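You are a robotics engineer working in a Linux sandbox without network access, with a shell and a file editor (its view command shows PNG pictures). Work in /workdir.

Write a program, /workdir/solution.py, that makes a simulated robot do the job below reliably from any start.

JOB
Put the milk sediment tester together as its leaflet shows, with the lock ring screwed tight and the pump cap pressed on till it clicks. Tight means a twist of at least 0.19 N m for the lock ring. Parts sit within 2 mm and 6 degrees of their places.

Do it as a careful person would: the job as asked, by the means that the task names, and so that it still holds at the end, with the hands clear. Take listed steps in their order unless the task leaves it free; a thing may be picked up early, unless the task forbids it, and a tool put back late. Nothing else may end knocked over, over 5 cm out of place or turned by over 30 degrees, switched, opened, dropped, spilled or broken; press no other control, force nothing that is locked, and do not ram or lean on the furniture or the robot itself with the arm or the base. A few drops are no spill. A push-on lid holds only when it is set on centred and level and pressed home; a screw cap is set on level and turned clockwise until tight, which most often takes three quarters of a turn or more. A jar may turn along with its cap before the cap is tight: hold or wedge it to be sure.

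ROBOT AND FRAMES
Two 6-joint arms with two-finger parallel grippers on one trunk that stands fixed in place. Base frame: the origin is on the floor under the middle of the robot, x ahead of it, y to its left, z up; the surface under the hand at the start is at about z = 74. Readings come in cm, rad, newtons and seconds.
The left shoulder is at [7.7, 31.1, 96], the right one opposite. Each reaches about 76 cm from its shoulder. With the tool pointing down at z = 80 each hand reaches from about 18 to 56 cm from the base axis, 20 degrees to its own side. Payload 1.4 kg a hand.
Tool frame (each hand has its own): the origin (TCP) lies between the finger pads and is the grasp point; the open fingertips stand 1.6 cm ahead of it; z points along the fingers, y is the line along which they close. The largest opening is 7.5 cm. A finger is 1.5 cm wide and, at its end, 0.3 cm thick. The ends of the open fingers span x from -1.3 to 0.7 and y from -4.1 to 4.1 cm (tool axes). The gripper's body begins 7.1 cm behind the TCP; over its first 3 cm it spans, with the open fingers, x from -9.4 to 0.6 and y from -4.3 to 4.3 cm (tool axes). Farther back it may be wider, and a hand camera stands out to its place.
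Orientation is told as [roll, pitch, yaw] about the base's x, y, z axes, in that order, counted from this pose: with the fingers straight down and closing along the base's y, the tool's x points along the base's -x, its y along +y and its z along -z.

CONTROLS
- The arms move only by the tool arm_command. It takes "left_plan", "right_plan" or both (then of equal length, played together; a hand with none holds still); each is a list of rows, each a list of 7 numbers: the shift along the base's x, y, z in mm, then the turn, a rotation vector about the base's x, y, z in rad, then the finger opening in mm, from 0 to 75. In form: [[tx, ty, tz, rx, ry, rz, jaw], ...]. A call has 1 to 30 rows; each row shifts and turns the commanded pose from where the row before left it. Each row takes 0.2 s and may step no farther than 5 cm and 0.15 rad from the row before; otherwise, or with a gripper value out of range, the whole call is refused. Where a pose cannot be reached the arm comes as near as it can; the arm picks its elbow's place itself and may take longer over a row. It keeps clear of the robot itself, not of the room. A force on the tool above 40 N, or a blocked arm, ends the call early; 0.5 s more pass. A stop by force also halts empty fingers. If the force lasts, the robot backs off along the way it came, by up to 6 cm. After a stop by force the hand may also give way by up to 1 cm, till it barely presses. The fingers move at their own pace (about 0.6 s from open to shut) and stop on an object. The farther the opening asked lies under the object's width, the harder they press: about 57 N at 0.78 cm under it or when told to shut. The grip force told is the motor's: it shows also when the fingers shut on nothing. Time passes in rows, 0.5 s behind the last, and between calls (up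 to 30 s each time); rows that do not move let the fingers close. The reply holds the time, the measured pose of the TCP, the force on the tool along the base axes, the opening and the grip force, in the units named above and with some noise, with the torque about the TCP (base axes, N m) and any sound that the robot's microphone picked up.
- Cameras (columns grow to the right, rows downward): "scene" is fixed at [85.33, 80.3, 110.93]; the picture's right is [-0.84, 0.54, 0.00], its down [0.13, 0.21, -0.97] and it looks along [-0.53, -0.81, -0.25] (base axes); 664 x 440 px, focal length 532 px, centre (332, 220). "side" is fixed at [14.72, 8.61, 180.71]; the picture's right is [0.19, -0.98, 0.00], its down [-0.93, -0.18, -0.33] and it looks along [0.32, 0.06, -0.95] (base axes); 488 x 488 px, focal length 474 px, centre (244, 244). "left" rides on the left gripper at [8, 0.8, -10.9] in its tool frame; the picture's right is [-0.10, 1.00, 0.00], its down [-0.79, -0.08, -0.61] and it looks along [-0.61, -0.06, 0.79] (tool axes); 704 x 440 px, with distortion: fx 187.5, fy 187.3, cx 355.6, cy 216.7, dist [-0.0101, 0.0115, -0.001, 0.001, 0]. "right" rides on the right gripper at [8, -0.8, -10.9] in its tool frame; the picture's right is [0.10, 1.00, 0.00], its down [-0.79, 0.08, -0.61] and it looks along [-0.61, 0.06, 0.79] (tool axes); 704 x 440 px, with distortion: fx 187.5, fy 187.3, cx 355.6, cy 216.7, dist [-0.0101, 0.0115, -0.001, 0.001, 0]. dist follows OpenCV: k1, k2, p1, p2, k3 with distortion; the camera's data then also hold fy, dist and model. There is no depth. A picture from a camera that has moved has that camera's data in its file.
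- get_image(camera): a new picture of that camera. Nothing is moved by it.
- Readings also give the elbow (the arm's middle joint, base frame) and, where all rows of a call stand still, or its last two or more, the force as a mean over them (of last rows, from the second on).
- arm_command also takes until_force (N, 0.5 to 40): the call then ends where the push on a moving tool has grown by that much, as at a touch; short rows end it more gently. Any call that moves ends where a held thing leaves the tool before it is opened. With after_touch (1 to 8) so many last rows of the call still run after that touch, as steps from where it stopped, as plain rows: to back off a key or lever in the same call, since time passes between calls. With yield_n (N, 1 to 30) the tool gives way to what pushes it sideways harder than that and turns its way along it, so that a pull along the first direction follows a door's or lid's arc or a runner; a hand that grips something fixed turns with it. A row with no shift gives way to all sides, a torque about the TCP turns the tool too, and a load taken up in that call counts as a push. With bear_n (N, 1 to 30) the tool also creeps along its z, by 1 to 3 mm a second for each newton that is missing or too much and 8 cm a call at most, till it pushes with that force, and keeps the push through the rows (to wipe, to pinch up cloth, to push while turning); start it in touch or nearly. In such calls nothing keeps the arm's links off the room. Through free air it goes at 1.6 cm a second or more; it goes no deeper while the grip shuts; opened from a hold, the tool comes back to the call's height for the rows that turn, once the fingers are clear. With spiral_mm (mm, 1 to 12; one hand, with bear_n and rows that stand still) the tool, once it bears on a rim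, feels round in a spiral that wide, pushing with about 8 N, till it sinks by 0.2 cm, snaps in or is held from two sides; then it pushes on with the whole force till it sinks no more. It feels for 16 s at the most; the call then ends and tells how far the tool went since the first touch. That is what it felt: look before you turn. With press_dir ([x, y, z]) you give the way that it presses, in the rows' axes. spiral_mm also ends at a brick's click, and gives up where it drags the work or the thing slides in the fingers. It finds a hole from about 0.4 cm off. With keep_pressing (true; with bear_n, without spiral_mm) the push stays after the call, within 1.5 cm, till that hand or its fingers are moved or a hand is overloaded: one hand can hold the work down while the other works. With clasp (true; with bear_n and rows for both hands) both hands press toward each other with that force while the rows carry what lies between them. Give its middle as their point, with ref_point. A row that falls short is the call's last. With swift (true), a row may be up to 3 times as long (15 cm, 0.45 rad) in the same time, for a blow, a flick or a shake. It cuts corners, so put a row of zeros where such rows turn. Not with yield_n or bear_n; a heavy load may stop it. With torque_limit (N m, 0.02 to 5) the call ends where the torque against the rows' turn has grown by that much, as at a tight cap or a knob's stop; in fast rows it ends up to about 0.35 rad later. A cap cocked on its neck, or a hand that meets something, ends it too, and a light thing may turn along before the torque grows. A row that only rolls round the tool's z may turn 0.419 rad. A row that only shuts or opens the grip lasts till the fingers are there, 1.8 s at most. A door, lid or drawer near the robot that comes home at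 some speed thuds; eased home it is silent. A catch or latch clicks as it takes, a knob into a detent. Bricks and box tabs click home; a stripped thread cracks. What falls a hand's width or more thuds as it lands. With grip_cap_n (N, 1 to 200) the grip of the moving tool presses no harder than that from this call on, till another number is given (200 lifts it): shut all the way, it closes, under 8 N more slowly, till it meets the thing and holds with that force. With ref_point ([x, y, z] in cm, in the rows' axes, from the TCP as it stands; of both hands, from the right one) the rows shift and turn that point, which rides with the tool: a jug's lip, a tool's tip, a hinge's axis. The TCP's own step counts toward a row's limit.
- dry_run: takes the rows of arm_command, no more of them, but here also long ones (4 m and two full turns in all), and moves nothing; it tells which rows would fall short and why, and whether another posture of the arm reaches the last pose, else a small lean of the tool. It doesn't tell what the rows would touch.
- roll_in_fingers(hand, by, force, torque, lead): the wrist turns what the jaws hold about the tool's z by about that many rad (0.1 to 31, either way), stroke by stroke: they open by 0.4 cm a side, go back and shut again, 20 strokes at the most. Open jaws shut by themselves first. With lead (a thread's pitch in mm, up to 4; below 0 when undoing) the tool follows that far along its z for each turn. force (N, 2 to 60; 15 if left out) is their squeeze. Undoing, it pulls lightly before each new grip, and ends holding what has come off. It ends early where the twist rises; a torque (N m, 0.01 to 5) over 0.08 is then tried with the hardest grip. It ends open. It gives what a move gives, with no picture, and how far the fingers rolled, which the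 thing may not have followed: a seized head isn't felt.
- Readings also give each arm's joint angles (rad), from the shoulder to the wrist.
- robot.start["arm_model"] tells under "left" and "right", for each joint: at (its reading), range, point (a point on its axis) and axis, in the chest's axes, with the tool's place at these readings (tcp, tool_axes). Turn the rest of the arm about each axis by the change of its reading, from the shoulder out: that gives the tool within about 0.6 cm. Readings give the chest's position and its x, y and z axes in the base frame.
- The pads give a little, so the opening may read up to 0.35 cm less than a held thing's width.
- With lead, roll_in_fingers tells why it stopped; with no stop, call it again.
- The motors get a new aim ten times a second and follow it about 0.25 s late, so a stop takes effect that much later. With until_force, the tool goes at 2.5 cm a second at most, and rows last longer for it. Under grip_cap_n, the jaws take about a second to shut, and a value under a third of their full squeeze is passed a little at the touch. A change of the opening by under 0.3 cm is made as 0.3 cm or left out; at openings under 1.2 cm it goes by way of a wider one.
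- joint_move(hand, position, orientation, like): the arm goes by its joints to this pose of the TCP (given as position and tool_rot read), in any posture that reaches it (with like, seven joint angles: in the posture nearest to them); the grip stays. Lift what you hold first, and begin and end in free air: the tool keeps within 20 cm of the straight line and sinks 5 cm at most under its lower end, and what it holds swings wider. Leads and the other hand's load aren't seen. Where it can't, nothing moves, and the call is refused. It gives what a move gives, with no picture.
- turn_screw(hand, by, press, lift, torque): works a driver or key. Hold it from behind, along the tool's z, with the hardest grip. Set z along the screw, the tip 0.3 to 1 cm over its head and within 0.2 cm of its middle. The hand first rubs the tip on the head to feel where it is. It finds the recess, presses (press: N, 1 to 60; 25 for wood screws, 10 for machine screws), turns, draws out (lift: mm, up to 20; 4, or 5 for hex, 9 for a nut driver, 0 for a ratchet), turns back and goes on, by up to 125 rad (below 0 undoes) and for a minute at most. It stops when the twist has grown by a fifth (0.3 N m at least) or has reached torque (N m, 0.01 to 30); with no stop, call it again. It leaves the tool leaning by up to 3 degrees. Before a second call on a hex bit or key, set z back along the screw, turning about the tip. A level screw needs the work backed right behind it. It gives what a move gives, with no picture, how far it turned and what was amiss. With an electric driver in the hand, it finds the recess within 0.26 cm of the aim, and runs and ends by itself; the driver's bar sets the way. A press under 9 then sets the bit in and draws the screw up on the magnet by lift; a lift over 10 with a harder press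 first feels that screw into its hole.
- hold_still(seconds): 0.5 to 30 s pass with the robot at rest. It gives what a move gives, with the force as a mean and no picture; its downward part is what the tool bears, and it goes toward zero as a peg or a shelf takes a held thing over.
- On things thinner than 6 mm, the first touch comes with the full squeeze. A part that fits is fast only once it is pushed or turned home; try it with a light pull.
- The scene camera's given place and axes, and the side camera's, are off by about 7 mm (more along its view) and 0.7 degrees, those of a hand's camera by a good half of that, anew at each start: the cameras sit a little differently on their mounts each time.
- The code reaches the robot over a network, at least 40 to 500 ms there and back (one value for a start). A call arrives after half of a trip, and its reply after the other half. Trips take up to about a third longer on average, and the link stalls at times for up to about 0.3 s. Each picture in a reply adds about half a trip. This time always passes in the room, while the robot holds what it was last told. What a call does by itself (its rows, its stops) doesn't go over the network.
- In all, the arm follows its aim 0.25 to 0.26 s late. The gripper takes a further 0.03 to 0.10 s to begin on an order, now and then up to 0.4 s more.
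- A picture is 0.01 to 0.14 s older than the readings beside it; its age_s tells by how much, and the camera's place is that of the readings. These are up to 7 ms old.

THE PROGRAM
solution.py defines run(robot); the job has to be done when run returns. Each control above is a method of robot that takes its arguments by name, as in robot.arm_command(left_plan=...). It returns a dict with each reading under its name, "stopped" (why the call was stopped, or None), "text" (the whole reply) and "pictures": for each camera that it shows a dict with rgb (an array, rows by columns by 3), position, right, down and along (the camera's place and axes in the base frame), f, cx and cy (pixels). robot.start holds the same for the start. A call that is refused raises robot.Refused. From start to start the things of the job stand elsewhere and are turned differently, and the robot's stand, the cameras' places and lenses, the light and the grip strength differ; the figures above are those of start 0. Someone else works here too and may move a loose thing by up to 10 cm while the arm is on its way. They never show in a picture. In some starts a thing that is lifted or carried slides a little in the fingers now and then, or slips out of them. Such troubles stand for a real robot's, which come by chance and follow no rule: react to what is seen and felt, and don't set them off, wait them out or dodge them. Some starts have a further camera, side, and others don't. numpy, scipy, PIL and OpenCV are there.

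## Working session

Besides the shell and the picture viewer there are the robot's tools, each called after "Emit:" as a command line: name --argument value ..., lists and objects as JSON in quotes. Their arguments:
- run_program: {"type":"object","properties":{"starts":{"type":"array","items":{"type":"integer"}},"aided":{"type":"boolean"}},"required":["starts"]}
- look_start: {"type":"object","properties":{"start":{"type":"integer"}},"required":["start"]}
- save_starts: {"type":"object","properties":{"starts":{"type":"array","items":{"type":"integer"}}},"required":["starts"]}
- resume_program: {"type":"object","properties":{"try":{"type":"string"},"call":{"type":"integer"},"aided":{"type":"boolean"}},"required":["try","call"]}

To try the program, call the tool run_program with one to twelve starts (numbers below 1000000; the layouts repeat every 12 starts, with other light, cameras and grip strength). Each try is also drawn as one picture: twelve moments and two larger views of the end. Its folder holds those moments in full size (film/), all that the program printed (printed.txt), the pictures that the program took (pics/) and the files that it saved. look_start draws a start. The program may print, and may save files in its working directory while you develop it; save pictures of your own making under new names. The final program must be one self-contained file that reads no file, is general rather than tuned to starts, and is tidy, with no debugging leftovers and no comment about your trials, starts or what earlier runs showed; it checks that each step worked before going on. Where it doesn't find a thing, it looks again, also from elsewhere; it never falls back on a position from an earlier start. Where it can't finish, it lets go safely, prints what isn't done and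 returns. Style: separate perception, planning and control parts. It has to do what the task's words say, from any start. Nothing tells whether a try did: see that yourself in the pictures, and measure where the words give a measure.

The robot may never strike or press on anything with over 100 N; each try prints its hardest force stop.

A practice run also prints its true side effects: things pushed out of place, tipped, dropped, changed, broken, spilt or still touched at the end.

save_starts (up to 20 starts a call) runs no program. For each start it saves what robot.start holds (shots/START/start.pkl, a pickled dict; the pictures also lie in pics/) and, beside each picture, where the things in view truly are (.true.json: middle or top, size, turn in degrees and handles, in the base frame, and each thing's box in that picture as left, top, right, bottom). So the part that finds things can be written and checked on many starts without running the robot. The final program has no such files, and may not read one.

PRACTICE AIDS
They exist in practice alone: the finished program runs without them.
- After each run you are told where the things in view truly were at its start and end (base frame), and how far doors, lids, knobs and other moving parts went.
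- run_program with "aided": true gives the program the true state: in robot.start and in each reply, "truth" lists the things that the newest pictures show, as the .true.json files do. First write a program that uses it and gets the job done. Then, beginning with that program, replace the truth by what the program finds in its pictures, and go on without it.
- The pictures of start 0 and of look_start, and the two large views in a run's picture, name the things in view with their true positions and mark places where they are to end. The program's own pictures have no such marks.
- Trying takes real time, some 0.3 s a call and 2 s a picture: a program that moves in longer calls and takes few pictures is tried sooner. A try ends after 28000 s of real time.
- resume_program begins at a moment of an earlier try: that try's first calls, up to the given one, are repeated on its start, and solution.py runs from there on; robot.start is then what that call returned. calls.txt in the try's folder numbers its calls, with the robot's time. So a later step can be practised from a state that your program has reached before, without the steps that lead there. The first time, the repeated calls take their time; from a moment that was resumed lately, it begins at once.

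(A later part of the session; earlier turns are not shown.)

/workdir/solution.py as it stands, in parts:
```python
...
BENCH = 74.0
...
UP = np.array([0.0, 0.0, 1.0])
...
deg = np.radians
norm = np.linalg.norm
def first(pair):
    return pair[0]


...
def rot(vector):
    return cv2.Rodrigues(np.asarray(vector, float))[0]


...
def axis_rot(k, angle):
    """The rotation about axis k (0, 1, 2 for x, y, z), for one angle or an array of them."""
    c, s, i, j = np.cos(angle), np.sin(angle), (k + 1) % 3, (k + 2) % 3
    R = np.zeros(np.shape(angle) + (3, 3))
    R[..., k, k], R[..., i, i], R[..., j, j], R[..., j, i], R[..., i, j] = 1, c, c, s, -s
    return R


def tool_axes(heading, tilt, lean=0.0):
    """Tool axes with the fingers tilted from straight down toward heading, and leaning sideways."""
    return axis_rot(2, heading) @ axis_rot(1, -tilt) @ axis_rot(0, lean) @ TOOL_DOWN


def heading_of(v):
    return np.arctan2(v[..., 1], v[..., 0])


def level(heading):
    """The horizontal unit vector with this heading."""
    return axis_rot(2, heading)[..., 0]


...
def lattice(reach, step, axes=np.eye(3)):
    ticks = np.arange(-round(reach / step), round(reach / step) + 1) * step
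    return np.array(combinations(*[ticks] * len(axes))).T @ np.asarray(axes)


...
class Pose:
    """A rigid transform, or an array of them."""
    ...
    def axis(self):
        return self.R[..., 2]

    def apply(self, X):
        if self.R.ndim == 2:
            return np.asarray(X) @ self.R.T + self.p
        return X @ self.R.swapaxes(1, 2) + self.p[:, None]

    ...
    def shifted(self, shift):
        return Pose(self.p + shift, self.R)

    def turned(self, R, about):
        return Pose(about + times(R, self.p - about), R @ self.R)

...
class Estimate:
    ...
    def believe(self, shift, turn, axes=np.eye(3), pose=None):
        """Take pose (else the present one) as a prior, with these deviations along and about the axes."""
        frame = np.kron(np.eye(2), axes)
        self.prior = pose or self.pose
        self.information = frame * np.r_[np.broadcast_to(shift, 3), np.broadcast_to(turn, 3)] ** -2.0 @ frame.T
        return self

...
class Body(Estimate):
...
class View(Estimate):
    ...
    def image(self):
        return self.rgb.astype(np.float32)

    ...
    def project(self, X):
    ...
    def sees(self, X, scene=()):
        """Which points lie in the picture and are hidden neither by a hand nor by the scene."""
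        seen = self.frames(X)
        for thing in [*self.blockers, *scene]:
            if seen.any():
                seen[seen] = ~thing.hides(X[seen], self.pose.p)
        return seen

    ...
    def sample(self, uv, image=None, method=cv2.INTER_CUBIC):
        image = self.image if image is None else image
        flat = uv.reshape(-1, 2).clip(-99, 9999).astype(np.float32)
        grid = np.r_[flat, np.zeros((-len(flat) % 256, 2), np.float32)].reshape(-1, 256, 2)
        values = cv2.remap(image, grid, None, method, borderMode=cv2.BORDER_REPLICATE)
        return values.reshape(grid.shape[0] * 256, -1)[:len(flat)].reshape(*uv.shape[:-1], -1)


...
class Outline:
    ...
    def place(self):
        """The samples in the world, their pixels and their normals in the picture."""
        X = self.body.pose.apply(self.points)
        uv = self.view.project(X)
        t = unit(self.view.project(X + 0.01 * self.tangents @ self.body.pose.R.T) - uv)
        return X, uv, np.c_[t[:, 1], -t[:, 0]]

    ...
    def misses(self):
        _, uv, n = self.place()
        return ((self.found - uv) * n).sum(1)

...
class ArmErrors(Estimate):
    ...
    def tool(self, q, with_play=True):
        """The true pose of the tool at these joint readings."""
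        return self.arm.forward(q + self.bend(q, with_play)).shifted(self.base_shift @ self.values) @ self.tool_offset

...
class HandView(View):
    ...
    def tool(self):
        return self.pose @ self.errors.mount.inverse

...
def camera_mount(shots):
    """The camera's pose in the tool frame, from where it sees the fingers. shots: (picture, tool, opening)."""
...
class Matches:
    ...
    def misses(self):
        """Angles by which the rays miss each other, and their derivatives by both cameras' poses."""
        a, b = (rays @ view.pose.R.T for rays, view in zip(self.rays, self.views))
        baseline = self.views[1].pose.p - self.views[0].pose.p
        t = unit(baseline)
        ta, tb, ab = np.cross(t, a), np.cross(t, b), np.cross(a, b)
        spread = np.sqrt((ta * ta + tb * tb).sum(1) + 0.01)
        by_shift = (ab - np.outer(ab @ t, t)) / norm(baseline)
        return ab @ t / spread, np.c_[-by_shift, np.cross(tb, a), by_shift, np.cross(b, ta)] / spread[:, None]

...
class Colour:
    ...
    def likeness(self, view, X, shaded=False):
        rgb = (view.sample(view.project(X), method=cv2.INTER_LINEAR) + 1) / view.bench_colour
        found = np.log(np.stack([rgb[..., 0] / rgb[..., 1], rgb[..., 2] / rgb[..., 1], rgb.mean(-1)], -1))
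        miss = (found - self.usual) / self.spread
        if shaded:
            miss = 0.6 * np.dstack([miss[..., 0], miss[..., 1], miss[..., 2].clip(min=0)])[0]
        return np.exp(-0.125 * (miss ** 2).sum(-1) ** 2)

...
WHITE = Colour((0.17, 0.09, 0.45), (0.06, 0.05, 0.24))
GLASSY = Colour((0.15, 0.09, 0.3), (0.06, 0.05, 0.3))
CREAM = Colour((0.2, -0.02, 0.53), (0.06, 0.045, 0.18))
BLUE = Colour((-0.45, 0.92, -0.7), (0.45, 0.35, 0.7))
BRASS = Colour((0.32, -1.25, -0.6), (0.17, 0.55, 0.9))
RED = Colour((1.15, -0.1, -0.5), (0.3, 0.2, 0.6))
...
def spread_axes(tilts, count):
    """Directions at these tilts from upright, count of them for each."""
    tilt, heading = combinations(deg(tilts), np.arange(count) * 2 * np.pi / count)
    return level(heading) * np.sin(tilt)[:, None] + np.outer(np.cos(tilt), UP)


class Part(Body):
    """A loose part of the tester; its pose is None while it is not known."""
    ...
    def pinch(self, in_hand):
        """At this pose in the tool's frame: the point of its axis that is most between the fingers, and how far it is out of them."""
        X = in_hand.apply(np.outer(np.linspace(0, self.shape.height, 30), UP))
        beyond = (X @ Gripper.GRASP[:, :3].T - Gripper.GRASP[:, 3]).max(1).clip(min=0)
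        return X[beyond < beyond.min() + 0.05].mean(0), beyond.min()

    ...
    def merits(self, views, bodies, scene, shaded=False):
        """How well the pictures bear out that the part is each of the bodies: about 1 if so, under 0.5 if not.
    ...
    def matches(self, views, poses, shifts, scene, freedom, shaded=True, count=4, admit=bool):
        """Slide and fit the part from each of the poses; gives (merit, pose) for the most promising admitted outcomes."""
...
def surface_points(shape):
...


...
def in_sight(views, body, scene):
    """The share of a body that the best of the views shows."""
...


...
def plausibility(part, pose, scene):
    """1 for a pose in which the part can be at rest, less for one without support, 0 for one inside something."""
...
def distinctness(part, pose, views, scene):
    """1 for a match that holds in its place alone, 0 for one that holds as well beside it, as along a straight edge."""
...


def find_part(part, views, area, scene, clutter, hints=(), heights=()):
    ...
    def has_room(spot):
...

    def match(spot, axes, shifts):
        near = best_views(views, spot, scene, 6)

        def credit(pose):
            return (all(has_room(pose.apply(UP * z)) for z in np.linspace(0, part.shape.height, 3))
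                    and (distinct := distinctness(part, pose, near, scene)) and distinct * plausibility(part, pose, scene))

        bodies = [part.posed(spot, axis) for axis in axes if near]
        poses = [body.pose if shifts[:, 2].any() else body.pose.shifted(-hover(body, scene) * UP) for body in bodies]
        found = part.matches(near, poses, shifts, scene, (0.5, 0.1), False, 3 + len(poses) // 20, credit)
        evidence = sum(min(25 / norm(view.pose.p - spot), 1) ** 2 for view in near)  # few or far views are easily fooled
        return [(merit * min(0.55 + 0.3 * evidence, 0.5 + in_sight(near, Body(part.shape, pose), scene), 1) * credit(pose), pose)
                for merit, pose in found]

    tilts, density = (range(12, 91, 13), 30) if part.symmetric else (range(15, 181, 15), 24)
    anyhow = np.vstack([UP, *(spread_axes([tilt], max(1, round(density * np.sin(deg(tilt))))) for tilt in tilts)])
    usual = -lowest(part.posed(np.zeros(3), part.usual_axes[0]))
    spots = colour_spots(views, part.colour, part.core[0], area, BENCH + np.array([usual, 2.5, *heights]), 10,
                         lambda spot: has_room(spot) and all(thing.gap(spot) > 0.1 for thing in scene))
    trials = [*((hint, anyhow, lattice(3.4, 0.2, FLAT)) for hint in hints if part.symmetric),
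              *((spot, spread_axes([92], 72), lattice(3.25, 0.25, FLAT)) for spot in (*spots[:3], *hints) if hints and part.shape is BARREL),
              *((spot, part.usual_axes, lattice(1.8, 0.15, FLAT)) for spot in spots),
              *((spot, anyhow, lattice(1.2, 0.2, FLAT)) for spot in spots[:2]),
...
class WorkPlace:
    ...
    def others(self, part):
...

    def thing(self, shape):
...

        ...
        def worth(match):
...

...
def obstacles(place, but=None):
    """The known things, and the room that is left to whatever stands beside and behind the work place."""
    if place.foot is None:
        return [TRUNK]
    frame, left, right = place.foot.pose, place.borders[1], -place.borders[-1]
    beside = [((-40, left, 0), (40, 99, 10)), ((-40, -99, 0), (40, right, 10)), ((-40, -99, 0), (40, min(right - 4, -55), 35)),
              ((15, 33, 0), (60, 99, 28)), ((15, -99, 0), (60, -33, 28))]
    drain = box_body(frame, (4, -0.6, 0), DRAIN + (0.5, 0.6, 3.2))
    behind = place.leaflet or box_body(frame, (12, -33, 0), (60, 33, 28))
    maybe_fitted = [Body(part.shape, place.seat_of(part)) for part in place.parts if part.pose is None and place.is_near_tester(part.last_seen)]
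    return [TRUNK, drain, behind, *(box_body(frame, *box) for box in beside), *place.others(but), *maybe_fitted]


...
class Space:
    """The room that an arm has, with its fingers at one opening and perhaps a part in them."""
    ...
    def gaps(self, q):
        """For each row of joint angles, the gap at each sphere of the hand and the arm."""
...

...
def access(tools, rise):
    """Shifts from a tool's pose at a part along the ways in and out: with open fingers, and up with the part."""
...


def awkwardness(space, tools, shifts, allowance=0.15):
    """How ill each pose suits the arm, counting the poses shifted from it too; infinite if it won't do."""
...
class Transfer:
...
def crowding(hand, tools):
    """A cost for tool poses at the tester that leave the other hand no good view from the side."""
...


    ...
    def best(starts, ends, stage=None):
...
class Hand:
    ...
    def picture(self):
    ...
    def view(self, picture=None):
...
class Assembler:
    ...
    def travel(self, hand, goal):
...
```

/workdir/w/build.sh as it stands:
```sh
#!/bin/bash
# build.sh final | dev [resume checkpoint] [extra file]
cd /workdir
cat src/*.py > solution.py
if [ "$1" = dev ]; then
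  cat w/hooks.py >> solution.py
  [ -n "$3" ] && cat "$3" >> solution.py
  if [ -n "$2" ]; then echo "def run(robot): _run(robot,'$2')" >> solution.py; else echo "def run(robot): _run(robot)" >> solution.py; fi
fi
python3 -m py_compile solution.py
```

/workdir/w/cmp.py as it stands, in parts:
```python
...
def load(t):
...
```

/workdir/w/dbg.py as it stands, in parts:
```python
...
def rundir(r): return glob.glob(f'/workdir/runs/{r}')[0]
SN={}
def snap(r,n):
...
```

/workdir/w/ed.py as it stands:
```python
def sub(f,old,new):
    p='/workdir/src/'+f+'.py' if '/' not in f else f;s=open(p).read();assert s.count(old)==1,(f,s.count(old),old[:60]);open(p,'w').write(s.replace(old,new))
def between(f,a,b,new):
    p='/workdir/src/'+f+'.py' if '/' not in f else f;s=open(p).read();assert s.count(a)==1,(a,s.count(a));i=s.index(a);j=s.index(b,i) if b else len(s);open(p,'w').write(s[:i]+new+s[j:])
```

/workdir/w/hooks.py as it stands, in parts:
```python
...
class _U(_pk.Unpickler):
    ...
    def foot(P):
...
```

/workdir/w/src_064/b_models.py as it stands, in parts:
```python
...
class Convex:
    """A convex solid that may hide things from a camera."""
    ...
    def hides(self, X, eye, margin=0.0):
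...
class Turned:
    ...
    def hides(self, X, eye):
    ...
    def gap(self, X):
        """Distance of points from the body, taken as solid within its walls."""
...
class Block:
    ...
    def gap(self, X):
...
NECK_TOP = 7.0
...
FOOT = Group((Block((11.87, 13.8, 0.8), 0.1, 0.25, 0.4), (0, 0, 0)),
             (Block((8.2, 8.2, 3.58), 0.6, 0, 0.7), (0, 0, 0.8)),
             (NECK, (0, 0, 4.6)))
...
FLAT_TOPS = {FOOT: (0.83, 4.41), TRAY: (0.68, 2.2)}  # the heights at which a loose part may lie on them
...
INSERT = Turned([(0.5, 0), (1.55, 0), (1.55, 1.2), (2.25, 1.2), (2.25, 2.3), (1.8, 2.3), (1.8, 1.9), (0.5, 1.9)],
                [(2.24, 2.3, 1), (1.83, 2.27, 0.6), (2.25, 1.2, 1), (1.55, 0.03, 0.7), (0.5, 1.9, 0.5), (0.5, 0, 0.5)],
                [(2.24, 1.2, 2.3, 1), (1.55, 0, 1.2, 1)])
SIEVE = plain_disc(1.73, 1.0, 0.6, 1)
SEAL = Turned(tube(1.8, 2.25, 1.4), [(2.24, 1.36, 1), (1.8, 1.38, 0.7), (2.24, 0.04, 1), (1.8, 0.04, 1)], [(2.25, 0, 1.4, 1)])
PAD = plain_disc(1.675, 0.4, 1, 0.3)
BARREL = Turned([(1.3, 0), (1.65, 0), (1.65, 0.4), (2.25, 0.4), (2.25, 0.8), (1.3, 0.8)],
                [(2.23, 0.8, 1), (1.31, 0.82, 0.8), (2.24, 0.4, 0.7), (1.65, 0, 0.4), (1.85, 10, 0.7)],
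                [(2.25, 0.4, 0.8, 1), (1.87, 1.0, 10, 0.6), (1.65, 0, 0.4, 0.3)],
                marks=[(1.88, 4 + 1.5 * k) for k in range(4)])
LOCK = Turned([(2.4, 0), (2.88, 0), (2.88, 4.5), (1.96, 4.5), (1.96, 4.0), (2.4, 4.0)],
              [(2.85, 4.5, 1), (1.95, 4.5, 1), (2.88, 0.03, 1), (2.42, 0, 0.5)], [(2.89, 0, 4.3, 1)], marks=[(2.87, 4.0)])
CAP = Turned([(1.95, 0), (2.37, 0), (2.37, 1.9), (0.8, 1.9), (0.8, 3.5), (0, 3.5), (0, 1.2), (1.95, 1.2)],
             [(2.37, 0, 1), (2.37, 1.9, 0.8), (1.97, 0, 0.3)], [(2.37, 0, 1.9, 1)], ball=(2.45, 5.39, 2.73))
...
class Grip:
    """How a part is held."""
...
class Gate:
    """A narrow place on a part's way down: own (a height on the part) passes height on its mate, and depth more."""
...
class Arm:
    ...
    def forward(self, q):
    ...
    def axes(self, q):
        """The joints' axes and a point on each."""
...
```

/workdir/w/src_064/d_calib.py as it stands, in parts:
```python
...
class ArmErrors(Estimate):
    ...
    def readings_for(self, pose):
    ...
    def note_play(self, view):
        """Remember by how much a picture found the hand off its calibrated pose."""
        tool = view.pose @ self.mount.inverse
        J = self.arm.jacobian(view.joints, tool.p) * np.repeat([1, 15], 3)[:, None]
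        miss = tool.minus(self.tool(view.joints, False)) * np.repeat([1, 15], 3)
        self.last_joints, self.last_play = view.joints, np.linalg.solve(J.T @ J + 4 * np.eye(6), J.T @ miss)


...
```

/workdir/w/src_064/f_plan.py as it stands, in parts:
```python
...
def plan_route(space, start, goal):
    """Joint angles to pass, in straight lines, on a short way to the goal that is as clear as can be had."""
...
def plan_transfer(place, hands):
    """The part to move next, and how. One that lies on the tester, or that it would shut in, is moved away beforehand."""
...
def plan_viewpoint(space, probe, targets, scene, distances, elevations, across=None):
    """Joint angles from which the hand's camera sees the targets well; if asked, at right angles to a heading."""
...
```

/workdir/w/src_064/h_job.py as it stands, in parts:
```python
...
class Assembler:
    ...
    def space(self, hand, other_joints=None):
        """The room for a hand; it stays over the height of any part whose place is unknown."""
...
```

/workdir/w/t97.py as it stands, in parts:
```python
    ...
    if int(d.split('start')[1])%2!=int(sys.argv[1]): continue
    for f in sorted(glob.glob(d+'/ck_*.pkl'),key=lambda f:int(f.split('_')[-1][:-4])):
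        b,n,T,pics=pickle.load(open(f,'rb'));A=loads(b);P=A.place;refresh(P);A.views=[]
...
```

```bash
cd /workdir/w; cat > wrap.py <<'EOF'
import tokenize,io,ast,glob
W=120
def wrap(src):
    while True:
        lines=src.split('\n');toks=list(tokenize.generate_tokens(io.StringIO(src).readline));stack=[];cands={};comments={};prev=None
        for t in toks:
            r,c=t.start
            if t.type==tokenize.COMMENT: comments[r]=c
            elif stack and prev is not None and prev.end[0]==r and prev.end[1]<c and not (t.type==tokenize.OP and t.string in ')]}'):
                kind=0 if t.string=='for' else 0.3 if t.string in('if','else','or') else 0.4 if prev.string==',' else 0.5 if t.string=='and' else 0.7 if t.string in('+','-','&') and prev.type!=tokenize.OP or t.string in '+-&' and prev.string in ')]' else None
                if kind is not None: cands.setdefault(r,[]).append((len(stack)+kind,c,stack[-1]+1))
            if t.type==tokenize.OP and t.string in '([{': stack.append(c)
            elif t.type==tokenize.OP and t.string in ')]}': stack.pop()
            prev=t
        for r,l in enumerate(lines,1):
            if len(l)<=W: continue
            ind=len(l)-len(l.lstrip())
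            if r in comments and comments[r]>ind:
                code,com=l[:comments[r]].rstrip(),l[comments[r]:]
                lines[r-1:r]=[' '*ind+com,code];break
            ok=[(k,-c,c,a) for k,c,a in cands.get(r,[]) if c<=W+1 and a+len(l)-c<=W and c-a>12 and len(l)-c>8]
            if ok:
                _,_,c,a=min(ok);lines[r-1:r]=[l[:c].rstrip(),' '*a+l[c:]];break
        else: return src
        src='\n'.join(lines)
for f in sorted(glob.glob('../src/*.py')):
    s=open(f).read();n=wrap(s);assert ast.dump(ast.parse(s))==ast.dump(ast.parse(n));open(f,'w').write(n)
EOF
rm -rf src_pre; cp -r ../src src_pre; python3 wrap.py; cd ..; diff -r w/src_pre src | grep '^>' | cut -c3- ; echo ------; for f in src/*.py; do awk -v f=$(basename $f) 'length>120{print f":"NR": "$0}' $f; done
```

```text
            gaps.append(np.hypot(r, (np.abs(z - self.ball[1]) - self.ball[2] + self.ball[0]).clip(min=0))
                        - self.ball[0])
        rows += [circle_edge(UP * z, ex, ey, r, spacing, kind=DARK_LINE, label=20 + k)
                 for k, (r, z) in enumerate(self.marks)]
            rows.append(circle_edge(centre + c * R[:, 2], R[:, 0], R[:, 1], np.sqrt(1 - c * c), spacing / sizes[0],
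                                    label=60))
                    rows.append(line_edge(point - length * along, point + length * along, spacing, weight=weight,
                                          label=label))
    return Turned(tube(0, radius, height), [(radius, height, 1), (radius, 0, foot)], [(radius, 0, height, 1)],
                  creases=creases)
SEAL = Turned(tube(1.8, 2.25, 1.4), [(2.24, 1.36, 1), (1.8, 1.38, 0.7), (2.24, 0.04, 1), (1.8, 0.04, 1)],
              [(2.25, 0, 1.4, 1)])
              [(2.85, 4.5, 1), (1.95, 4.5, 1), (2.88, 0.03, 1), (2.42, 0, 0.5)], [(2.89, 0, 4.3, 1)],
              marks=[(2.87, 4.0)])
    # planes round where they pinch
    GRASP = np.array([(0, 0, 1, 1.6), (1, 0, 0, 0.6), (-0.77, 0, 0.64, 1.52), (0, 1, 0, 0.4), (0, -1, 0, 0.4)])
        self.pieces = [Convex((np.array(piece) + (0, h, 0)) * (1, side, 1)) for piece in ([*tip, *neck], [*neck, *root])
                       for side in (1, -1)]
        self.pieces += [Convex(box_corners((-9.4, -4.6, -9.5), (0.7, 4.6, -5.7))),
                        Convex(box_corners((-7.3, -3, -22), (-1.5, 3, -9)))]
        middles = [elbow + t * (hinge - elbow)
                   for t in (0, 0.25, 0.5, 0.75, 1)] + [wrist + 3 * outward, wrist + 6 * outward]
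        colours = self.sample(self.project(X[self.sees(X)]),
                              method=cv2.INTER_LINEAR) if self.sees(X).any() else self.image[0]
        # a rim seen edge-on counts only once
        weight = self.weight / (1 - cdist(uv, uv) / self.spacing).clip(min=0).sum(1)
            self.weight = self.weight * ~((cdist(uv, rival_uv) < 2.5) & (np.abs(across) < 1.1)
                                          & (np.abs(n @ rival_n.T) > 0.95)).any(1)
    SPREAD = np.r_[0.008, 0.006, 0.006, 0.05, 0.03, 0.05, 0.0005, 0.0006, 0.003, 0.004, 0.002, [0.08] * 3, [0.004] * 3,
                   [0.25] * 3]
    free = view.frames(X, 8) & ~np.any([b.shape.hides(b.pose.local(X), b.pose.local(view.pose.p), 0.6)
                                        for b in view.blockers], 0)
            _, good = cv2.findEssentialMat(*[r[:, :2] / r[:, 2:] for r in self.rays], np.eye(3), cv2.USAC_MAGSAC,
                                           0.999, 0.006)
        depth = (np.cross(self.views[1].pose.p - self.views[0].pose.p,
                          b) * across).sum(1) / ((across ** 2).sum(1) + 1e-9)
        return (self.views[0].pose.p + depth[:, None] * a)[(norm(across, axis=1) > 0.08)
                                                           & (np.abs(self.misses()[0]) < 0.004)]
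            # the sieve mirrors the room
            merits.append(score / count / self.clarity * (1 if self.shape is SIEVE else min(0.3 + 2.5 * colour, 1)))
        bodies = list(itertools.islice((body for _, body in sorted(peaks, key=first, reverse=True)
                                        if admit(body.pose)), count))
        Part("drain insert", INSERT, 5.8, Grip(4.48, 8, 0.55, 1.35, 30, 0.3), [Gate(FOOT, NECK_TOP, 1.05)], WHITE,
             (1.6, 1.8), 0.57),
        Part("tester barrel", BARREL, 9.1, Grip(3.7, 10, 0.9, 6, 45, 4.8), [Gate(SEAL, 1.4, 0.27, 0.1)], GLASSY,
             (1.8, 0.5), 0.46),
             [Gate(BARREL, 10, 1.5, 0.2), Gate(BARREL, 10, 1.5, 0.08, 4), Gate(BARREL, 0.8, 1, 0.1),
              Gate(FOOT, NECK_TOP, 0.35)],
        Part("pump cap", CAP, 18.0, Grip(4.8, 15, 0.9, 0, 60, 6.0), [Gate(BARREL, 10, 0.95, 0.08)], RED, (1.5, 5.39),
             0.62, spread_axes([90], 24)),
        merit = cv2.filter2D((votes ** 2).reshape(len(ticks[0]), -1), -1,
                             circle / circle.sum() - 1.5 * round_it / round_it.sum())
    return Body(board, foot.pose @ Pose(R=axes[k]) @ Pose((depth + 4, (left + right) / 2,
                                                           depth * np.tan(leans[k]) - 1)))
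    tops = [z for thing in scene
            for z in FLAT_TOPS.get(thing.shape, ()) if thing.gap(under + UP * (BENCH + z - 0.2)).min() < 0.3]
    corners = [r * level(np.arange(10) * np.pi / 5) + z * UP
               for r, z in (*outline, *(outline + np.roll(outline, 1, 0)) / 2)]
        return float(not sunk and all(thing.hides(pose.apply(part.probes), pose.p + 50 * UP).mean() <= 0.6
                                      for thing in tester))
                    and (distinct := distinctness(part, pose, near, scene))
                    and distinct * plausibility(part, pose, scene))
        # few or far views are easily fooled
        evidence = sum(min(25 / norm(view.pose.p - spot), 1) ** 2 for view in near)
        return [(merit * min(0.55 + 0.3 * evidence, 0.5 + in_sight(near, Body(part.shape, pose), scene),
                             1) * credit(pose), pose)
              *((spot, spread_axes([92], 72), lattice(3.25, 0.25, FLAT))
                for spot in (*spots[:3], *hints) if hints and part.shape is BARREL),
            body.believe((5, 5, 0.02), (0.001, 0.001, 0.1),
                         pose=Pose((*body.pose.p[:2], BENCH), axis_rot(2, heading_of(body.pose.R[:, 0]))))
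            scores, counts = zip(*(Outline(view, body, self.things, 3.0).support(shifts)
                                   for body in (self.foot, self.tray, *self.stack)))
            view.pose = view.pose.shifted(-shifts[np.argmax(sum(scores) / (sum(counts) + 50)
                                                            - 0.15 * (shifts ** 2).sum(1))])
        return part.believe((0.5, 0.5, 0.03 if drop and flat else 0.1), 0.004 if flat
                            else 0.04, pose=pose.shifted(-drop * UP))
        found = part.matches(views, [before.turned(axis_rot(2, turn), part.middle) for turn in rolled], shifts, scene,
                             (0.3, 0.01))
        swung = [expected.turned(rot(angle * tool.R[:, 1]), pivot)
                 for angle in deg([0, 4, -4, 9, -9, 17, -17, 28, -28])]
        found = [(0, expected),
                 *part.matches(views, swung[:5], lattice(part.doubt, 0.15, tool.R.T[::2]), scene, freedom)]
            canted = [pose.turned(rot(cant * np.cross(tool.R[:, 1], pose.axis)), pivot) for pose in swung
                      for cant in cants]
            found += part.matches(views, canted, lattice(1.5 + overhang, 0.15, tool.R.T[::2]), scene, freedom, count=6,
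                                  admit=is_held)
        return [part for part in self.parts
                if part.pose is not None and part not in self.stack and part.shape is not SIEVE and is_missing(part)]
    beside = [((-40, left, 0), (40, 99, 10)), ((-40, -99, 0), (40, right, 10)),
              ((-40, -99, 0), (40, min(right - 4, -55), 35)),
    maybe_fitted = [Body(part.shape, place.seat_of(part))
                    for part in place.parts if part.pose is None and place.is_near_tester(part.last_seen)]
    HAND = np.array([(-1, 0, -1, 4), (-3.5, 0, -6, 6), (-4.4, 0, -12, 5.5), (-4.4, 0, -17, 4.5), (2.5, 0, -11, 3),
                     (8.5, 0, -11.8, 2.5)])
            self.spheres = np.vstack([self.spheres,
                                      np.pad(load.in_hand.apply(surface_points(load.shape)), ((0, 0), (0, 1)))])
        return np.min([X[..., 2] - self.floor, *(body.gap(X) for body in self.obstacles)],
                      0) - np.r_[self.spheres[:, 3], radii]
    ANGLES = deg([-90, -75, -60, -45, -30, -20, -10, 0, 10, 20, 25, 30, 35, 40, 45, 50, 53, 56, 59, 62, 66, 70,
                  75, 80, 90])
    # of the line along which the fingers close, out of square with the axis
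    BALL_SKEWS = deg([0, 12, -12, 24, -24, 36, -36, 48, -48])
        costs[kinds] = (awkwardness(space, tools, access(tools, rise))
                        + 4 * tools.R[:, 2, 1] ** 2).reshape(-1, len(self.AZIMUTHS))
    picks = np.array([holds.rate(space, part.pose, 3) + blindness(space, part, part.pose @ holds.tools, place)
                      for space in spaces])
        useful = np.minimum(*(np.where(costs < costs.min() + 3, 0, np.inf)
                              for costs in (picks.min(2), seats.min(2) + holds.costs)))
    costs = awkwardness(space, tools, access(tools, rise),
                        0.35) + 4 * tools.R[:, 2, 1] ** 2 + crowding(hand, tools) + 4 * drops
    eyes = targets.mean(0) + distance[:, None] * (np.outer(np.sin(elevation), UP)
                                                  - np.cos(elevation)[:, None] * level(azimuth))
        self.errors.mount = camera_mount([self.first_shot,
                                          (self.picture(), self.arm.forward(self.motors), self.opening)])
        return Space(hand, [*obstacles(self.place, hand.load), other], hand.opening, hand.load,
                     BENCH + max([0, *unknown]))
        self.travel(hand, Pose((x, hand.side * y, z),
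                               tool_axes(deg(hand.side * heading), deg(tilt), deg(hand.side * lean))))
                joints = plan_viewpoint(self.space(hand), probe, point + lattice(2, 2), self.place.things,
                                        [18, 22, 26, 32, 40], elevations)
            # the next hold reaches farther down its side
            part.grip.low = max(part.grip.low - 0.08, min(part.grip.low, 0.05))
            room = min(lowest(Body(part.shape, end @ part.in_hand)) - BENCH,
                       Space(hand, [], hand.opening).over_floor(end) + 0.1)
        targets = self.place.foot.pose.apply([2.3 * level(k) + UP * z for k in range(6)
                                              for z in (part.seat, part.seat + rise - 2)])
        loose = [thing for thing in self.place.parts
                 if thing is not part and thing not in self.place.stack and thing.pose is not None]
        # opened wider, the fingertips would drag the seal
        self.let_go(hand, opening=0.35 if part.shape is PAD else 1.3)
------
c_percept.py:166:         pixels = uv[:, None, None] + s[:, None, None] * n[:, None, None] + np.array([-1, 0, 1])[:, None] * along[:, None, None]
e_find.py:75:         """At this pose in the tool's frame: the point of its axis that is most between the fingers, and how far it is out of them."""
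e_find.py:121:         """Slide and fit the part from each of the poses; gives (merit, pose) for the most promising admitted outcomes."""
e_find.py:266:     """How far a body's lowest point is over the nearest flat top that lies under it: the bench's, the tray's or the foot's."""
e_state.py:169:         """Measure a held part and the top of the stack; tells whether it is there. The first view is the holding hand's."""
e_state.py:237:             return in_sight([view], part, self.others(part)) > 0.9 and max(part.colour.likeness(view, X, shaded=True).mean() for X in probes) < 0.15
f_plan.py:50:         self.arm, self.errors, self.tried, self.obstacles, self.floor = hand.arm, hand.errors, hand.tried, obstacles, floor
f_plan.py:268:             options[-1].cost += best(there, seats).cost + 4 + 0.02 * norm(stage.p - part.pose.p) - 0.5 * min(options[-1].cost, 6)
f_plan.py:273:     """The part to move next, and how. One that lies on the tester, or that it would shut in, is moved away beforehand."""
f_plan.py:288:     """The tool pose that best sets a held part at one of the goals, turned anyhow about its own axis; or just over it."""
f_plan.py:337:     cost = 0.12 * distance + 2 * np.abs(elevation - deg(elevations[0])) + (1 - leeway / deg(15)).clip(min=0) ** 2 + 0.3 * (q[:, 4] - np.pi / 2) ** 2
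h_job.py:243:         """Bring the held part upright and nearly in line over a gate. Gives the tool's axes for that, and the offset."""
```

```bash
cd /workdir/w; cat > e4.py <<'EOF'
from ed import *
import re
def subw(f,old,new):
    """whitespace-insensitive replace"""
    p='/workdir/src/'+f+'.py';s=open(p).read();pat=r'\s+'.join(map(re.escape,old.split()));m=list(re.finditer(pat,s));assert len(m)==1,(f,len(m),old[:50])
    open(p,'w').write(s[:m[0].start()]+new+s[m[0].end():])
subw('b_models','gaps.append(np.hypot(r, (np.abs(z - self.ball[1]) - self.ball[2] + self.ball[0]).clip(min=0)) - self.ball[0])',
'''radius, middle, half_length = self.ball
            gaps.append(np.hypot(r, (np.abs(z - middle) - half_length + radius).clip(min=0)) - radius)''')
subw('b_models','# planes round where they pinch','# The planes round the space in which the fingers pinch.')
subw('b_models','self.pieces = [Convex((np.array(piece) + (0, h, 0)) * (1, side, 1)) for piece in ([*tip, *neck], [*neck, *root]) for side in (1, -1)]',
'''self.pieces = [Convex((np.array(piece) + (0, h, 0)) * (1, side, 1))
                       for piece in ([*tip, *neck], [*neck, *root]) for side in (1, -1)]''')
subw('b_models','middles = [elbow + t * (hinge - elbow) for t in (0, 0.25, 0.5, 0.75, 1)] + [wrist + 3 * outward, wrist + 6 * outward]',
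'''middles = [elbow + t * (hinge - elbow) for t in (0, 0.25, 0.5, 0.75, 1)]
        middles += [wrist + 3 * outward, wrist + 6 * outward]''')
subw('c_percept','colours = self.sample(self.project(X[self.sees(X)]), method=cv2.INTER_LINEAR) if self.sees(X).any() else self.image[0]',
'''X = X[self.sees(X)]
        colours = self.sample(self.project(X), method=cv2.INTER_LINEAR) if len(X) else self.image[0]''')
subw('c_percept','# a rim seen edge-on counts only once weight = self.weight / (1 - cdist(uv, uv) / self.spacing).clip(min=0).sum(1)',
'''density = (1 - cdist(uv, uv) / self.spacing).clip(min=0).sum(1)  # a rim seen edge-on counts only once
        weight = self.weight / density''')
subw('c_percept','self.weight = self.weight * ~((cdist(uv, rival_uv) < 2.5) & (np.abs(across) < 1.1) & (np.abs(n @ rival_n.T) > 0.95)).any(1)',
'''same = (cdist(uv, rival_uv) < 2.5) & (np.abs(across) < 1.1) & (np.abs(n @ rival_n.T) > 0.95)
            self.weight = self.weight * ~same.any(1)''')
subw('c_percept','along = np.c_[-n[:, 1], n[:, 0]] pixels = uv[:, None, None] + s[:, None, None] * n[:, None, None] + np.array([-1, 0, 1])[:, None] * along[:, None, None]',
'''along = np.array([-1, 0, 1])[:, None] * np.c_[-n[:, 1], n[:, 0]][:, None, None]
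        pixels = uv[:, None, None] + s[:, None, None] * n[:, None, None] + along''')
subw('d_calib','SPREAD = np.r_[0.008, 0.006, 0.006, 0.05, 0.03, 0.05, 0.0005, 0.0006, 0.003, 0.004, 0.002, [0.08] * 3, [0.004] * 3, [0.25] * 3]',
'''SPREAD = np.r_[0.008, 0.006, 0.006, 0.05, 0.03, 0.05,  # the joints' offsets
                   0.0005, 0.0006, 0.003, 0.004, 0.002,  # their sag under the arm's weight
                   [0.08] * 3, [0.004] * 3, [0.25] * 3]  # the tool's shift and turn, the base's shift''')
subw('d_calib','depth = (np.cross(self.views[1].pose.p - self.views[0].pose.p, b) * across).sum(1) / ((across ** 2).sum(1) + 1e-9)',
'''baseline = self.views[1].pose.p - self.views[0].pose.p
        depth = (np.cross(baseline, b) * across).sum(1) / ((across ** 2).sum(1) + 1e-9)''')
subw('d_calib','return (self.views[0].pose.p + depth[:, None] * a)[(norm(across, axis=1) > 0.08) & (np.abs(self.misses()[0]) < 0.004)]',
'''sound = (norm(across, axis=1) > 0.08) & (np.abs(self.misses()[0]) < 0.004)
        return (self.views[0].pose.p + depth[:, None] * a)[sound]''')
subw('e_find','# the sieve mirrors the room merits.append(score / count / self.clarity * (1 if self.shape is SIEVE else min(0.3 + 2.5 * colour, 1)))',
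'''hue = 1 if self.shape is SIEVE else min(0.3 + 2.5 * colour, 1)  # the sieve mirrors the room
            merits.append(score / count / self.clarity * hue)''')
subw('e_find','bodies = list(itertools.islice((body for _, body in sorted(peaks, key=first, reverse=True) if admit(body.pose)), count))',
'''admitted = (body for _, body in sorted(peaks, key=first, reverse=True) if admit(body.pose))
        bodies = list(itertools.islice(admitted, count))''')
between('e_find','        Part("drain insert"','    ]\n','''        Part("drain insert", INSERT, 5.8, Grip(4.48, 8, 0.55, 1.35, 30, 0.3),
             gates=[Gate(FOOT, NECK_TOP, 1.05)], colour=WHITE, core=(1.6, 1.8), clarity=0.57),
        Part("sieve disc", SIEVE, 7.7, Grip(3.46, 6, 0.28, 0.62, 25),
             gates=[Gate(INSERT, 2.3, 0.28)], colour=WHITE, core=(1, 0.6), clarity=0.63),
        Part("seal ring", SEAL, 8.1, Grip(4.42, 5.5, 0.55, 0.4, 30),
             gates=[Gate(SIEVE, 1.0, 0.48)], colour=BLUE, core=(2.03, 0.7), clarity=0.68),
        Part("filter pad", PAD, 8.7, Grip(3.33, 2.5, 0.17, 0.21, 15),
             gates=[Gate(SEAL, 1.4, 0.1)], colour=CREAM, core=(1, 0.25), clarity=0.75),
        Part("tester barrel", BARREL, 9.1, Grip(3.7, 10, 0.9, 6, 45, 4.8),
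             gates=[Gate(SEAL, 1.4, 0.27, 0.1)], colour=GLASSY, core=(1.8, 0.5), clarity=0.46),
        Part("lock ring", LOCK, 6.05, Grip(5.7, 20, 0.9, 2.9, 57, 2.9),
             gates=[Gate(BARREL, 10, 1.5, 0.2), Gate(BARREL, 10, 1.5, 0.08, 4), Gate(BARREL, 0.8, 1, 0.1),
                    Gate(FOOT, NECK_TOP, 0.35)], colour=BRASS, core=(2.5, 2.5), clarity=0.68),
        Part("pump cap", CAP, 18.0, Grip(4.8, 15, 0.9, 0, 60, 6.0),
             gates=[Gate(BARREL, 10, 0.95, 0.08)], colour=RED, core=(1.5, 5.39), clarity=0.62,
             usual_axes=spread_axes([90], 24)),
''')
subw('e_find','return Body(board, foot.pose @ Pose(R=axes[k]) @ Pose((depth + 4, (left + right) / 2, depth * np.tan(leans[k]) - 1)))',
'''corner = depth + 4, (left + right) / 2, depth * np.tan(leans[k]) - 1
    return Body(board, foot.pose @ Pose(R=axes[k]) @ Pose(corner))'''.replace('corner','origin'))
subw('e_find','tops = [z for thing in scene for z in FLAT_TOPS.get(thing.shape, ()) if thing.gap(under + UP * (BENCH + z - 0.2)).min() < 0.3]',
'''tops = [z for thing in scene for z in FLAT_TOPS.get(thing.shape, ())
            if thing.gap(under + UP * (BENCH + z - 0.2)).min() < 0.3]''')
subw('e_find','return float(not sunk and all(thing.hides(pose.apply(part.probes), pose.p + 50 * UP).mean() <= 0.6 for thing in tester))',
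'''covered = any(thing.hides(pose.apply(part.probes), pose.p + 50 * UP).mean() > 0.6 for thing in tester)
        return float(not sunk and not covered)''')
between('e_find','        def credit(pose):','        bodies = [part.posed','''        def credit(pose):
            if not all(has_room(pose.apply(UP * z)) for z in np.linspace(0, part.shape.height, 3)):
                return 0
            distinct = distinctness(part, pose, near, scene)
            return distinct and distinct * plausibility(part, pose, scene)

        def evidence(pose):
            """Few, far or partial views are easily fooled."""
            nearness = sum(min(25 / norm(view.pose.p - spot), 1) ** 2 for view in near)
            return min(0.55 + 0.3 * nearness, 0.5 + in_sight(near, Body(part.shape, pose), scene), 1)

''')
between('e_find','        # few or far views are easily fooled','    tilts, density =','''        return [(merit * evidence(pose) * credit(pose), pose) for merit, pose in found]

''')
subw('e_find','''"""At this pose in the tool's frame: the point of its axis that is most between the fingers, and how far it is out of them."""''',
'''"""At this pose in the tool's frame: the point of its axis that is most between the fingers, and its miss."""''')
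subw('e_find','gives (merit, pose) for the most promising admitted outcomes."""','gives (merit, pose) for the best admitted outcomes."""')
subw('e_find',"that lies under it: the bench's, the tray's or the foot's.","under it: the bench's, the tray's or the foot's.")
subw('e_state','''body.believe((5, 5, 0.02), (0.001, 0.001, 0.1), pose=Pose((*body.pose.p[:2], BENCH), axis_rot(2, heading_of(body.pose.R[:, 0]))))''',
'''upright = Pose((*body.pose.p[:2], BENCH), axis_rot(2, heading_of(body.pose.R[:, 0])))
            body.believe((5, 5, 0.02), (0.001, 0.001, 0.1), pose=upright)''')
subw('e_state','view.pose = view.pose.shifted(-shifts[np.argmax(sum(scores) / (sum(counts) + 50) - 0.15 * (shifts ** 2).sum(1))])',
'''worth = sum(scores) / (sum(counts) + 50) - 0.15 * (shifts ** 2).sum(1)
            view.pose = view.pose.shifted(-shifts[worth.argmax()])''')
subw('e_state','return part.believe((0.5, 0.5, 0.03 if drop and flat else 0.1), 0.004 if flat else 0.04, pose=pose.shifted(-drop * UP))',
'''shift, turn = (0.5, 0.5, 0.03 if drop and flat else 0.1), 0.004 if flat else 0.04
        return part.believe(shift, turn, pose=pose.shifted(-drop * UP))''')
subw('e_state','found = part.matches(views, [before.turned(axis_rot(2, turn), part.middle) for turn in rolled], shifts, scene, (0.3, 0.01))',
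'''poses = [before.turned(axis_rot(2, turn), part.middle) for turn in rolled]
        found = part.matches(views, poses, shifts, scene, (0.3, 0.01))''')
subw('e_state','found = [(0, expected), *part.matches(views, swung[:5], lattice(part.doubt, 0.15, tool.R.T[::2]), scene, freedom)]',
'''slides = lattice(part.doubt, 0.15, tool.R.T[::2])
        found = [(0, expected), *part.matches(views, swung[:5], slides, scene, freedom)]''')
subw('e_state','''canted = [pose.turned(rot(cant * np.cross(tool.R[:, 1], pose.axis)), pivot) for pose in swung for cant in cants]
found += part.matches(views, canted, lattice(1.5 + overhang, 0.15, tool.R.T[::2]), scene, freedom, count=6, admit=is_held)''',
'''canted = [pose.turned(rot(cant * np.cross(tool.R[:, 1], pose.axis)), pivot)
                      for pose in swung for cant in cants]
            slides = lattice(1.5 + overhang, 0.15, tool.R.T[::2])
            found += part.matches(views, canted, slides, scene, freedom, count=6, admit=is_held)''')
subw('e_state','''"""Measure a held part and the top of the stack; tells whether it is there. The first view is the holding hand's."""''',
'''"""Measure a held part and the stack's top; tells whether it is there. The first view is the holding hand's."""''')
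subw('e_state','return in_sight([view], part, self.others(part)) > 0.9 and max(part.colour.likeness(view, X, shaded=True).mean() for X in probes) < 0.15',
'''return (in_sight([view], part, self.others(part)) > 0.9
                    and max(part.colour.likeness(view, X, shaded=True).mean() for X in probes) < 0.15)''')
between('f_plan','    beside = [((-40','    drain = box','''    beside = [((-40, left, 0), (40, 99, 10)), ((-40, -99, 0), (40, right, 10)),
              ((-40, -99, 0), (40, min(right - 4, -55), 35)),
              ((15, 33, 0), (60, 99, 28)), ((15, -99, 0), (60, -33, 28))]
''')
subw('f_plan','self.arm, self.errors, self.tried, self.obstacles, self.floor = hand.arm, hand.errors, hand.tried, obstacles, floor',
'''self.arm, self.errors, self.tried = hand.arm, hand.errors, hand.tried
        self.obstacles, self.floor = obstacles, floor''')
subw('f_plan','self.spheres = np.vstack([self.spheres, np.pad(load.in_hand.apply(surface_points(load.shape)), ((0, 0), (0, 1)))])',
'''points = load.in_hand.apply(surface_points(load.shape))
            self.spheres = np.vstack([self.spheres, np.pad(points, ((0, 0), (0, 1)))])''')
subw('f_plan','return np.min([X[..., 2] - self.floor, *(body.gap(X) for body in self.obstacles)], 0) - np.r_[self.spheres[:, 3], radii]',
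'''distances = np.min([X[..., 2] - self.floor, *(body.gap(X) for body in self.obstacles)], 0)
        return distances - np.r_[self.spheres[:, 3], radii]''')
subw('f_plan','# of the line along which the fingers close, out of square with the axis','# How far the line along which the fingers close on the ball may be out of square with the axis.')
subw('f_plan','costs[kinds] = (awkwardness(space, tools, access(tools, rise)) + 4 * tools.R[:, 2, 1] ** 2).reshape(-1, len(self.AZIMUTHS))',
'''rated = awkwardness(space, tools, access(tools, rise)) + 4 * tools.R[:, 2, 1] ** 2
        costs[kinds] = rated.reshape(-1, len(self.AZIMUTHS))''')
subw('f_plan','costs = awkwardness(space, tools, access(tools, rise), 0.35) + 4 * tools.R[:, 2, 1] ** 2 + crowding(hand, tools) + 4 * drops',
'''costs = (awkwardness(space, tools, access(tools, rise), 0.35)
             + 4 * tools.R[:, 2, 1] ** 2 + crowding(hand, tools) + 4 * drops)''')
subw('f_plan','eyes = targets.mean(0) + distance[:, None] * (np.outer(np.sin(elevation), UP) - np.cos(elevation)[:, None] * level(azimuth))',
'''outward = np.outer(np.sin(elevation), UP) - np.cos(elevation)[:, None] * level(azimuth)
    eyes = targets.mean(0) + distance[:, None] * outward''')
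subw('f_plan','options[-1].cost += best(there, seats).cost + 4 + 0.02 * norm(stage.p - part.pose.p) - 0.5 * min(options[-1].cost, 6)',
'''detour = 4 + 0.02 * norm(stage.p - part.pose.p)
            options[-1].cost += best(there, seats).cost + detour - 0.5 * min(options[-1].cost, 6)''')
subw('f_plan','or that it would shut in, is moved away beforehand."""','or that it would shut in, is moved first."""')
subw('f_plan','"""The tool pose that best sets a held part at one of the goals, turned anyhow about its own axis; or just over it."""','"""The tool pose that best sets a held part at or just over one of the goals, turned anyhow about its own axis."""')
subw('f_plan','cost = 0.12 * distance + 2 * np.abs(elevation - deg(elevations[0])) + (1 - leeway / deg(15)).clip(min=0) ** 2 + 0.3 * (q[:, 4] - np.pi / 2) ** 2',
'''cost = (0.12 * distance + 2 * np.abs(elevation - deg(elevations[0]))
            + (1 - leeway / deg(15)).clip(min=0) ** 2 + 0.3 * (q[:, 4] - np.pi / 2) ** 2)''')
subw('g_control','self.errors.mount = camera_mount([self.first_shot, (self.picture(), self.arm.forward(self.motors), self.opening)])',
'''second_shot = self.picture(), self.arm.forward(self.motors), self.opening
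        self.errors.mount = camera_mount([self.first_shot, second_shot])''')
subw('h_job','return Space(hand, [*obstacles(self.place, hand.load), other], hand.opening, hand.load, BENCH + max([0, *unknown]))',
'''floor = BENCH + max([0, *unknown])
        return Space(hand, [*obstacles(self.place, hand.load), other], hand.opening, hand.load, floor)''')
subw('h_job','self.travel(hand, Pose((x, hand.side * y, z), tool_axes(deg(hand.side * heading), deg(tilt), deg(hand.side * lean))))',
'''axes = tool_axes(deg(hand.side * heading), deg(tilt), deg(hand.side * lean))
        self.travel(hand, Pose((x, hand.side * y, z), axes))''')
subw('h_job','# the next hold reaches farther down its side','# The next hold reaches farther down its side.')
subw('h_job','# opened wider, the fingertips would drag the seal','# Opened wider from the pad, the fingertips would drag the seal.')
subw('h_job','targets = self.place.foot.pose.apply([2.3 * level(k) + UP * z for k in range(6) for z in (part.seat, part.seat + rise - 2)])',
'''heights = part.seat, part.seat + rise - 2
        targets = self.place.foot.pose.apply([2.3 * level(k) + UP * z for k in range(6) for z in heights])''')
subw('h_job',"Gives the tool's axes for that, and the offset.","Gives the tool's axes and the offset.")
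EOF
python3 e4.py; cd ..; w/build.sh final;  awk 'length>120' solution.py; grep -n "ball" src/b_models.py; diff <(cat w/src_064/*.py) solution.py | grep -c '^>'
```

```text
67:    walls: (r, z0, z1, weight) of its outer walls; marks: (r, z) of printed rings; ball: (r, z, half height);
72:    def __init__(self, outline, circles, walls, marks=(), ball=None, creases=1.0):
74:        self.marks, self.ball, self.creases = marks, ball, creases
76:        self.height = max(self.outline[:, 1].max(), max(w[2] for w in walls), sum(ball[1:]) if ball else 0)
80:        if ball:
81:            r, z, half = (round(size / self.CELL) for size in ball)
104:        if self.ball:
105:            radius, middle, half_length = self.ball
120:        if self.ball:
121:            sizes, centre = np.array(self.ball)[[0, 0, 2]], UP * self.ball[1]
228:             [(2.37, 0, 1), (2.37, 1.9, 0.8), (1.97, 0, 0.3)], [(2.37, 0, 1.9, 1)], ball=(2.45, 5.39, 2.73))
159
```

```bash
cd /workdir/w; export OMP_NUM_THREADS=1 OPENBLAS_NUM_THREADS=1; sed -n 96,110p ../src/b_models.py; cat > t105.py <<'EOF'
from dbg import *
r='064_start292';snap(r,1);out=[]
for n,s in SN[r].items():
    if n>12 and n%4 and s[1]!='search': continue
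    P,a,k,T=snap(r,n)
    cv2.setRNGSeed(0)
    try: res=getattr(P,s[1])(*a,**k)
    except Exception as e: print(n,s[1],'EXC',repr(e));continue
    print(n,s[1],np.round(P.foot.pose.p,4).tolist() if s[1]=='calibrate' else a[0].pose and np.round(a[0].pose.p,4).tolist(),round(res[0][0],4) if isinstance(res,list) else res)
    if s[1]=='calibrate': print(np.round(P.leaflet.pose.p,4).tolist())
for f in sorted(glob.glob(rundir(r)+'/ck_*.pkl'))[:6]:
    A=loads(pickle.load(open(f,'rb'))[0])
    if any(p.pose is None for p in A.place.parts) or A.place.next_part in A.place.stack: continue
    p,t=plan_transfer(A.place,A.hands);print(p.name,round(t.cost,4),np.round(t.hold.p,4).tolist())
    h=t.hand;print(np.round(plan_route(A.space(h),h.joints,h.errors.readings_for((p.pose@t.hold).shifted(6*UP))),4).tolist())
    print(np.round(plan_viewpoint(A.space(h),h.view(h.first_shot[0]),p.pose.p+lattice(2,2),A.place.things,[18,22,26],[68,55]),4).tolist())
EOF
SRC=/workdir/w/src_064 python3 t105.py > o1.txt 2>&1 & python3 t105.py > o2.txt 2>&1; wait; wc -l o1.txt; diff o1.txt o2.txt && echo same; tail -n 4 o2.txt; grep -c EXC o2.txt
```

```text
            j = np.round(np.hypot(P[..., 0], P[..., 1]) / self.CELL).astype(int).clip(0, self.solid.shape[1] - 1)
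            hidden[test] = self.solid[i, j].any(1)
        return hidden

    def gap(self, X):
        """Distance of points from the body, taken as solid within its walls."""
        r, z = np.hypot(X[..., 0], X[..., 1]), X[..., 2]
        gaps = [outside(np.stack([r - radius, np.maximum(z0 - z, z - z1)], -1)) for radius, z0, z1 in self.drums]
        if self.ball:
            radius, middle, half_length = self.ball
            gaps.append(np.hypot(r, (np.abs(z - middle) - half_length + radius).clip(min=0)) - radius)
        return np.min(gaps, 0)

    def edges(self, eye, spacing):
        ex, ey = np.eye(3)[:2]
43 o1.txt
41c41
<   File "/workdir/w/src_064/f_plan.py", line 332, in plan_viewpoint
---
>   File "/workdir/src/f_plan.py", line 347, in plan_viewpoint
                   ~~~~~~~~~~~~~~^^^^^^^^^^^^^^^^^^^^^^^^^^^^^^^^^^^^^^^^^^^^^^^^^^^^^^^^^^^^^^^^^^^^^^^^^^^^^^^^^^^^^^^^^^^^
  File "/workdir/src/f_plan.py", line 347, in plan_viewpoint
    raise Failure("there is no place to look from")
lib.Failure: there is no place to look from
0
```

```bash
cd /workdir/w; export OMP_NUM_THREADS=1 OPENBLAS_NUM_THREADS=1; sed -i 's/\[18,22,26\],\[68,55\]/[18,22,26,32,40],[68,55,42,30]/; s/^for n,s in SN\[r\].items():/for n,s in []:/' t105.py; sed -i 's/;print(np.round(plan_route/;h.jaw=1.5;print(np.round(plan_route/' t105.py; SRC=/workdir/w/src_064 python3 t105.py > o1.txt 2>&1 & python3 t105.py > o2.txt 2>&1; wait; wc -l o1.txt; diff o1.txt o2.txt && echo same; cd ..; w/build.sh final; cp solution.py w/fallback_065.py; cp -r src w/src_065; tail -n 25 solution.py
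```

```text
18 o1.txt
same
                print(f"{part.name}: {failure}")
            if part is not self.place.next_part:
                for hand in self.hands:
                    hand.tried.clear()

    def withdraw(self):
        for action in (self.free_hands, *(functools.partial(self.park, hand) for hand in self.hands * 2)):
            try:
                action()
            except Exception as failure:
                print(f"while withdrawing: {failure}")

    def run(self):
        try:
            self.survey()
            self.assemble()
        except Exception as failure:
            print(failure)
        self.withdraw()
        undone = [part.name for part in self.place.parts if part not in self.place.stack or part.to_fasten]
        print("Not done: " + ", ".join(undone) if undone else "The tester is assembled.")


def run(robot):
    Assembler(robot).run()
```

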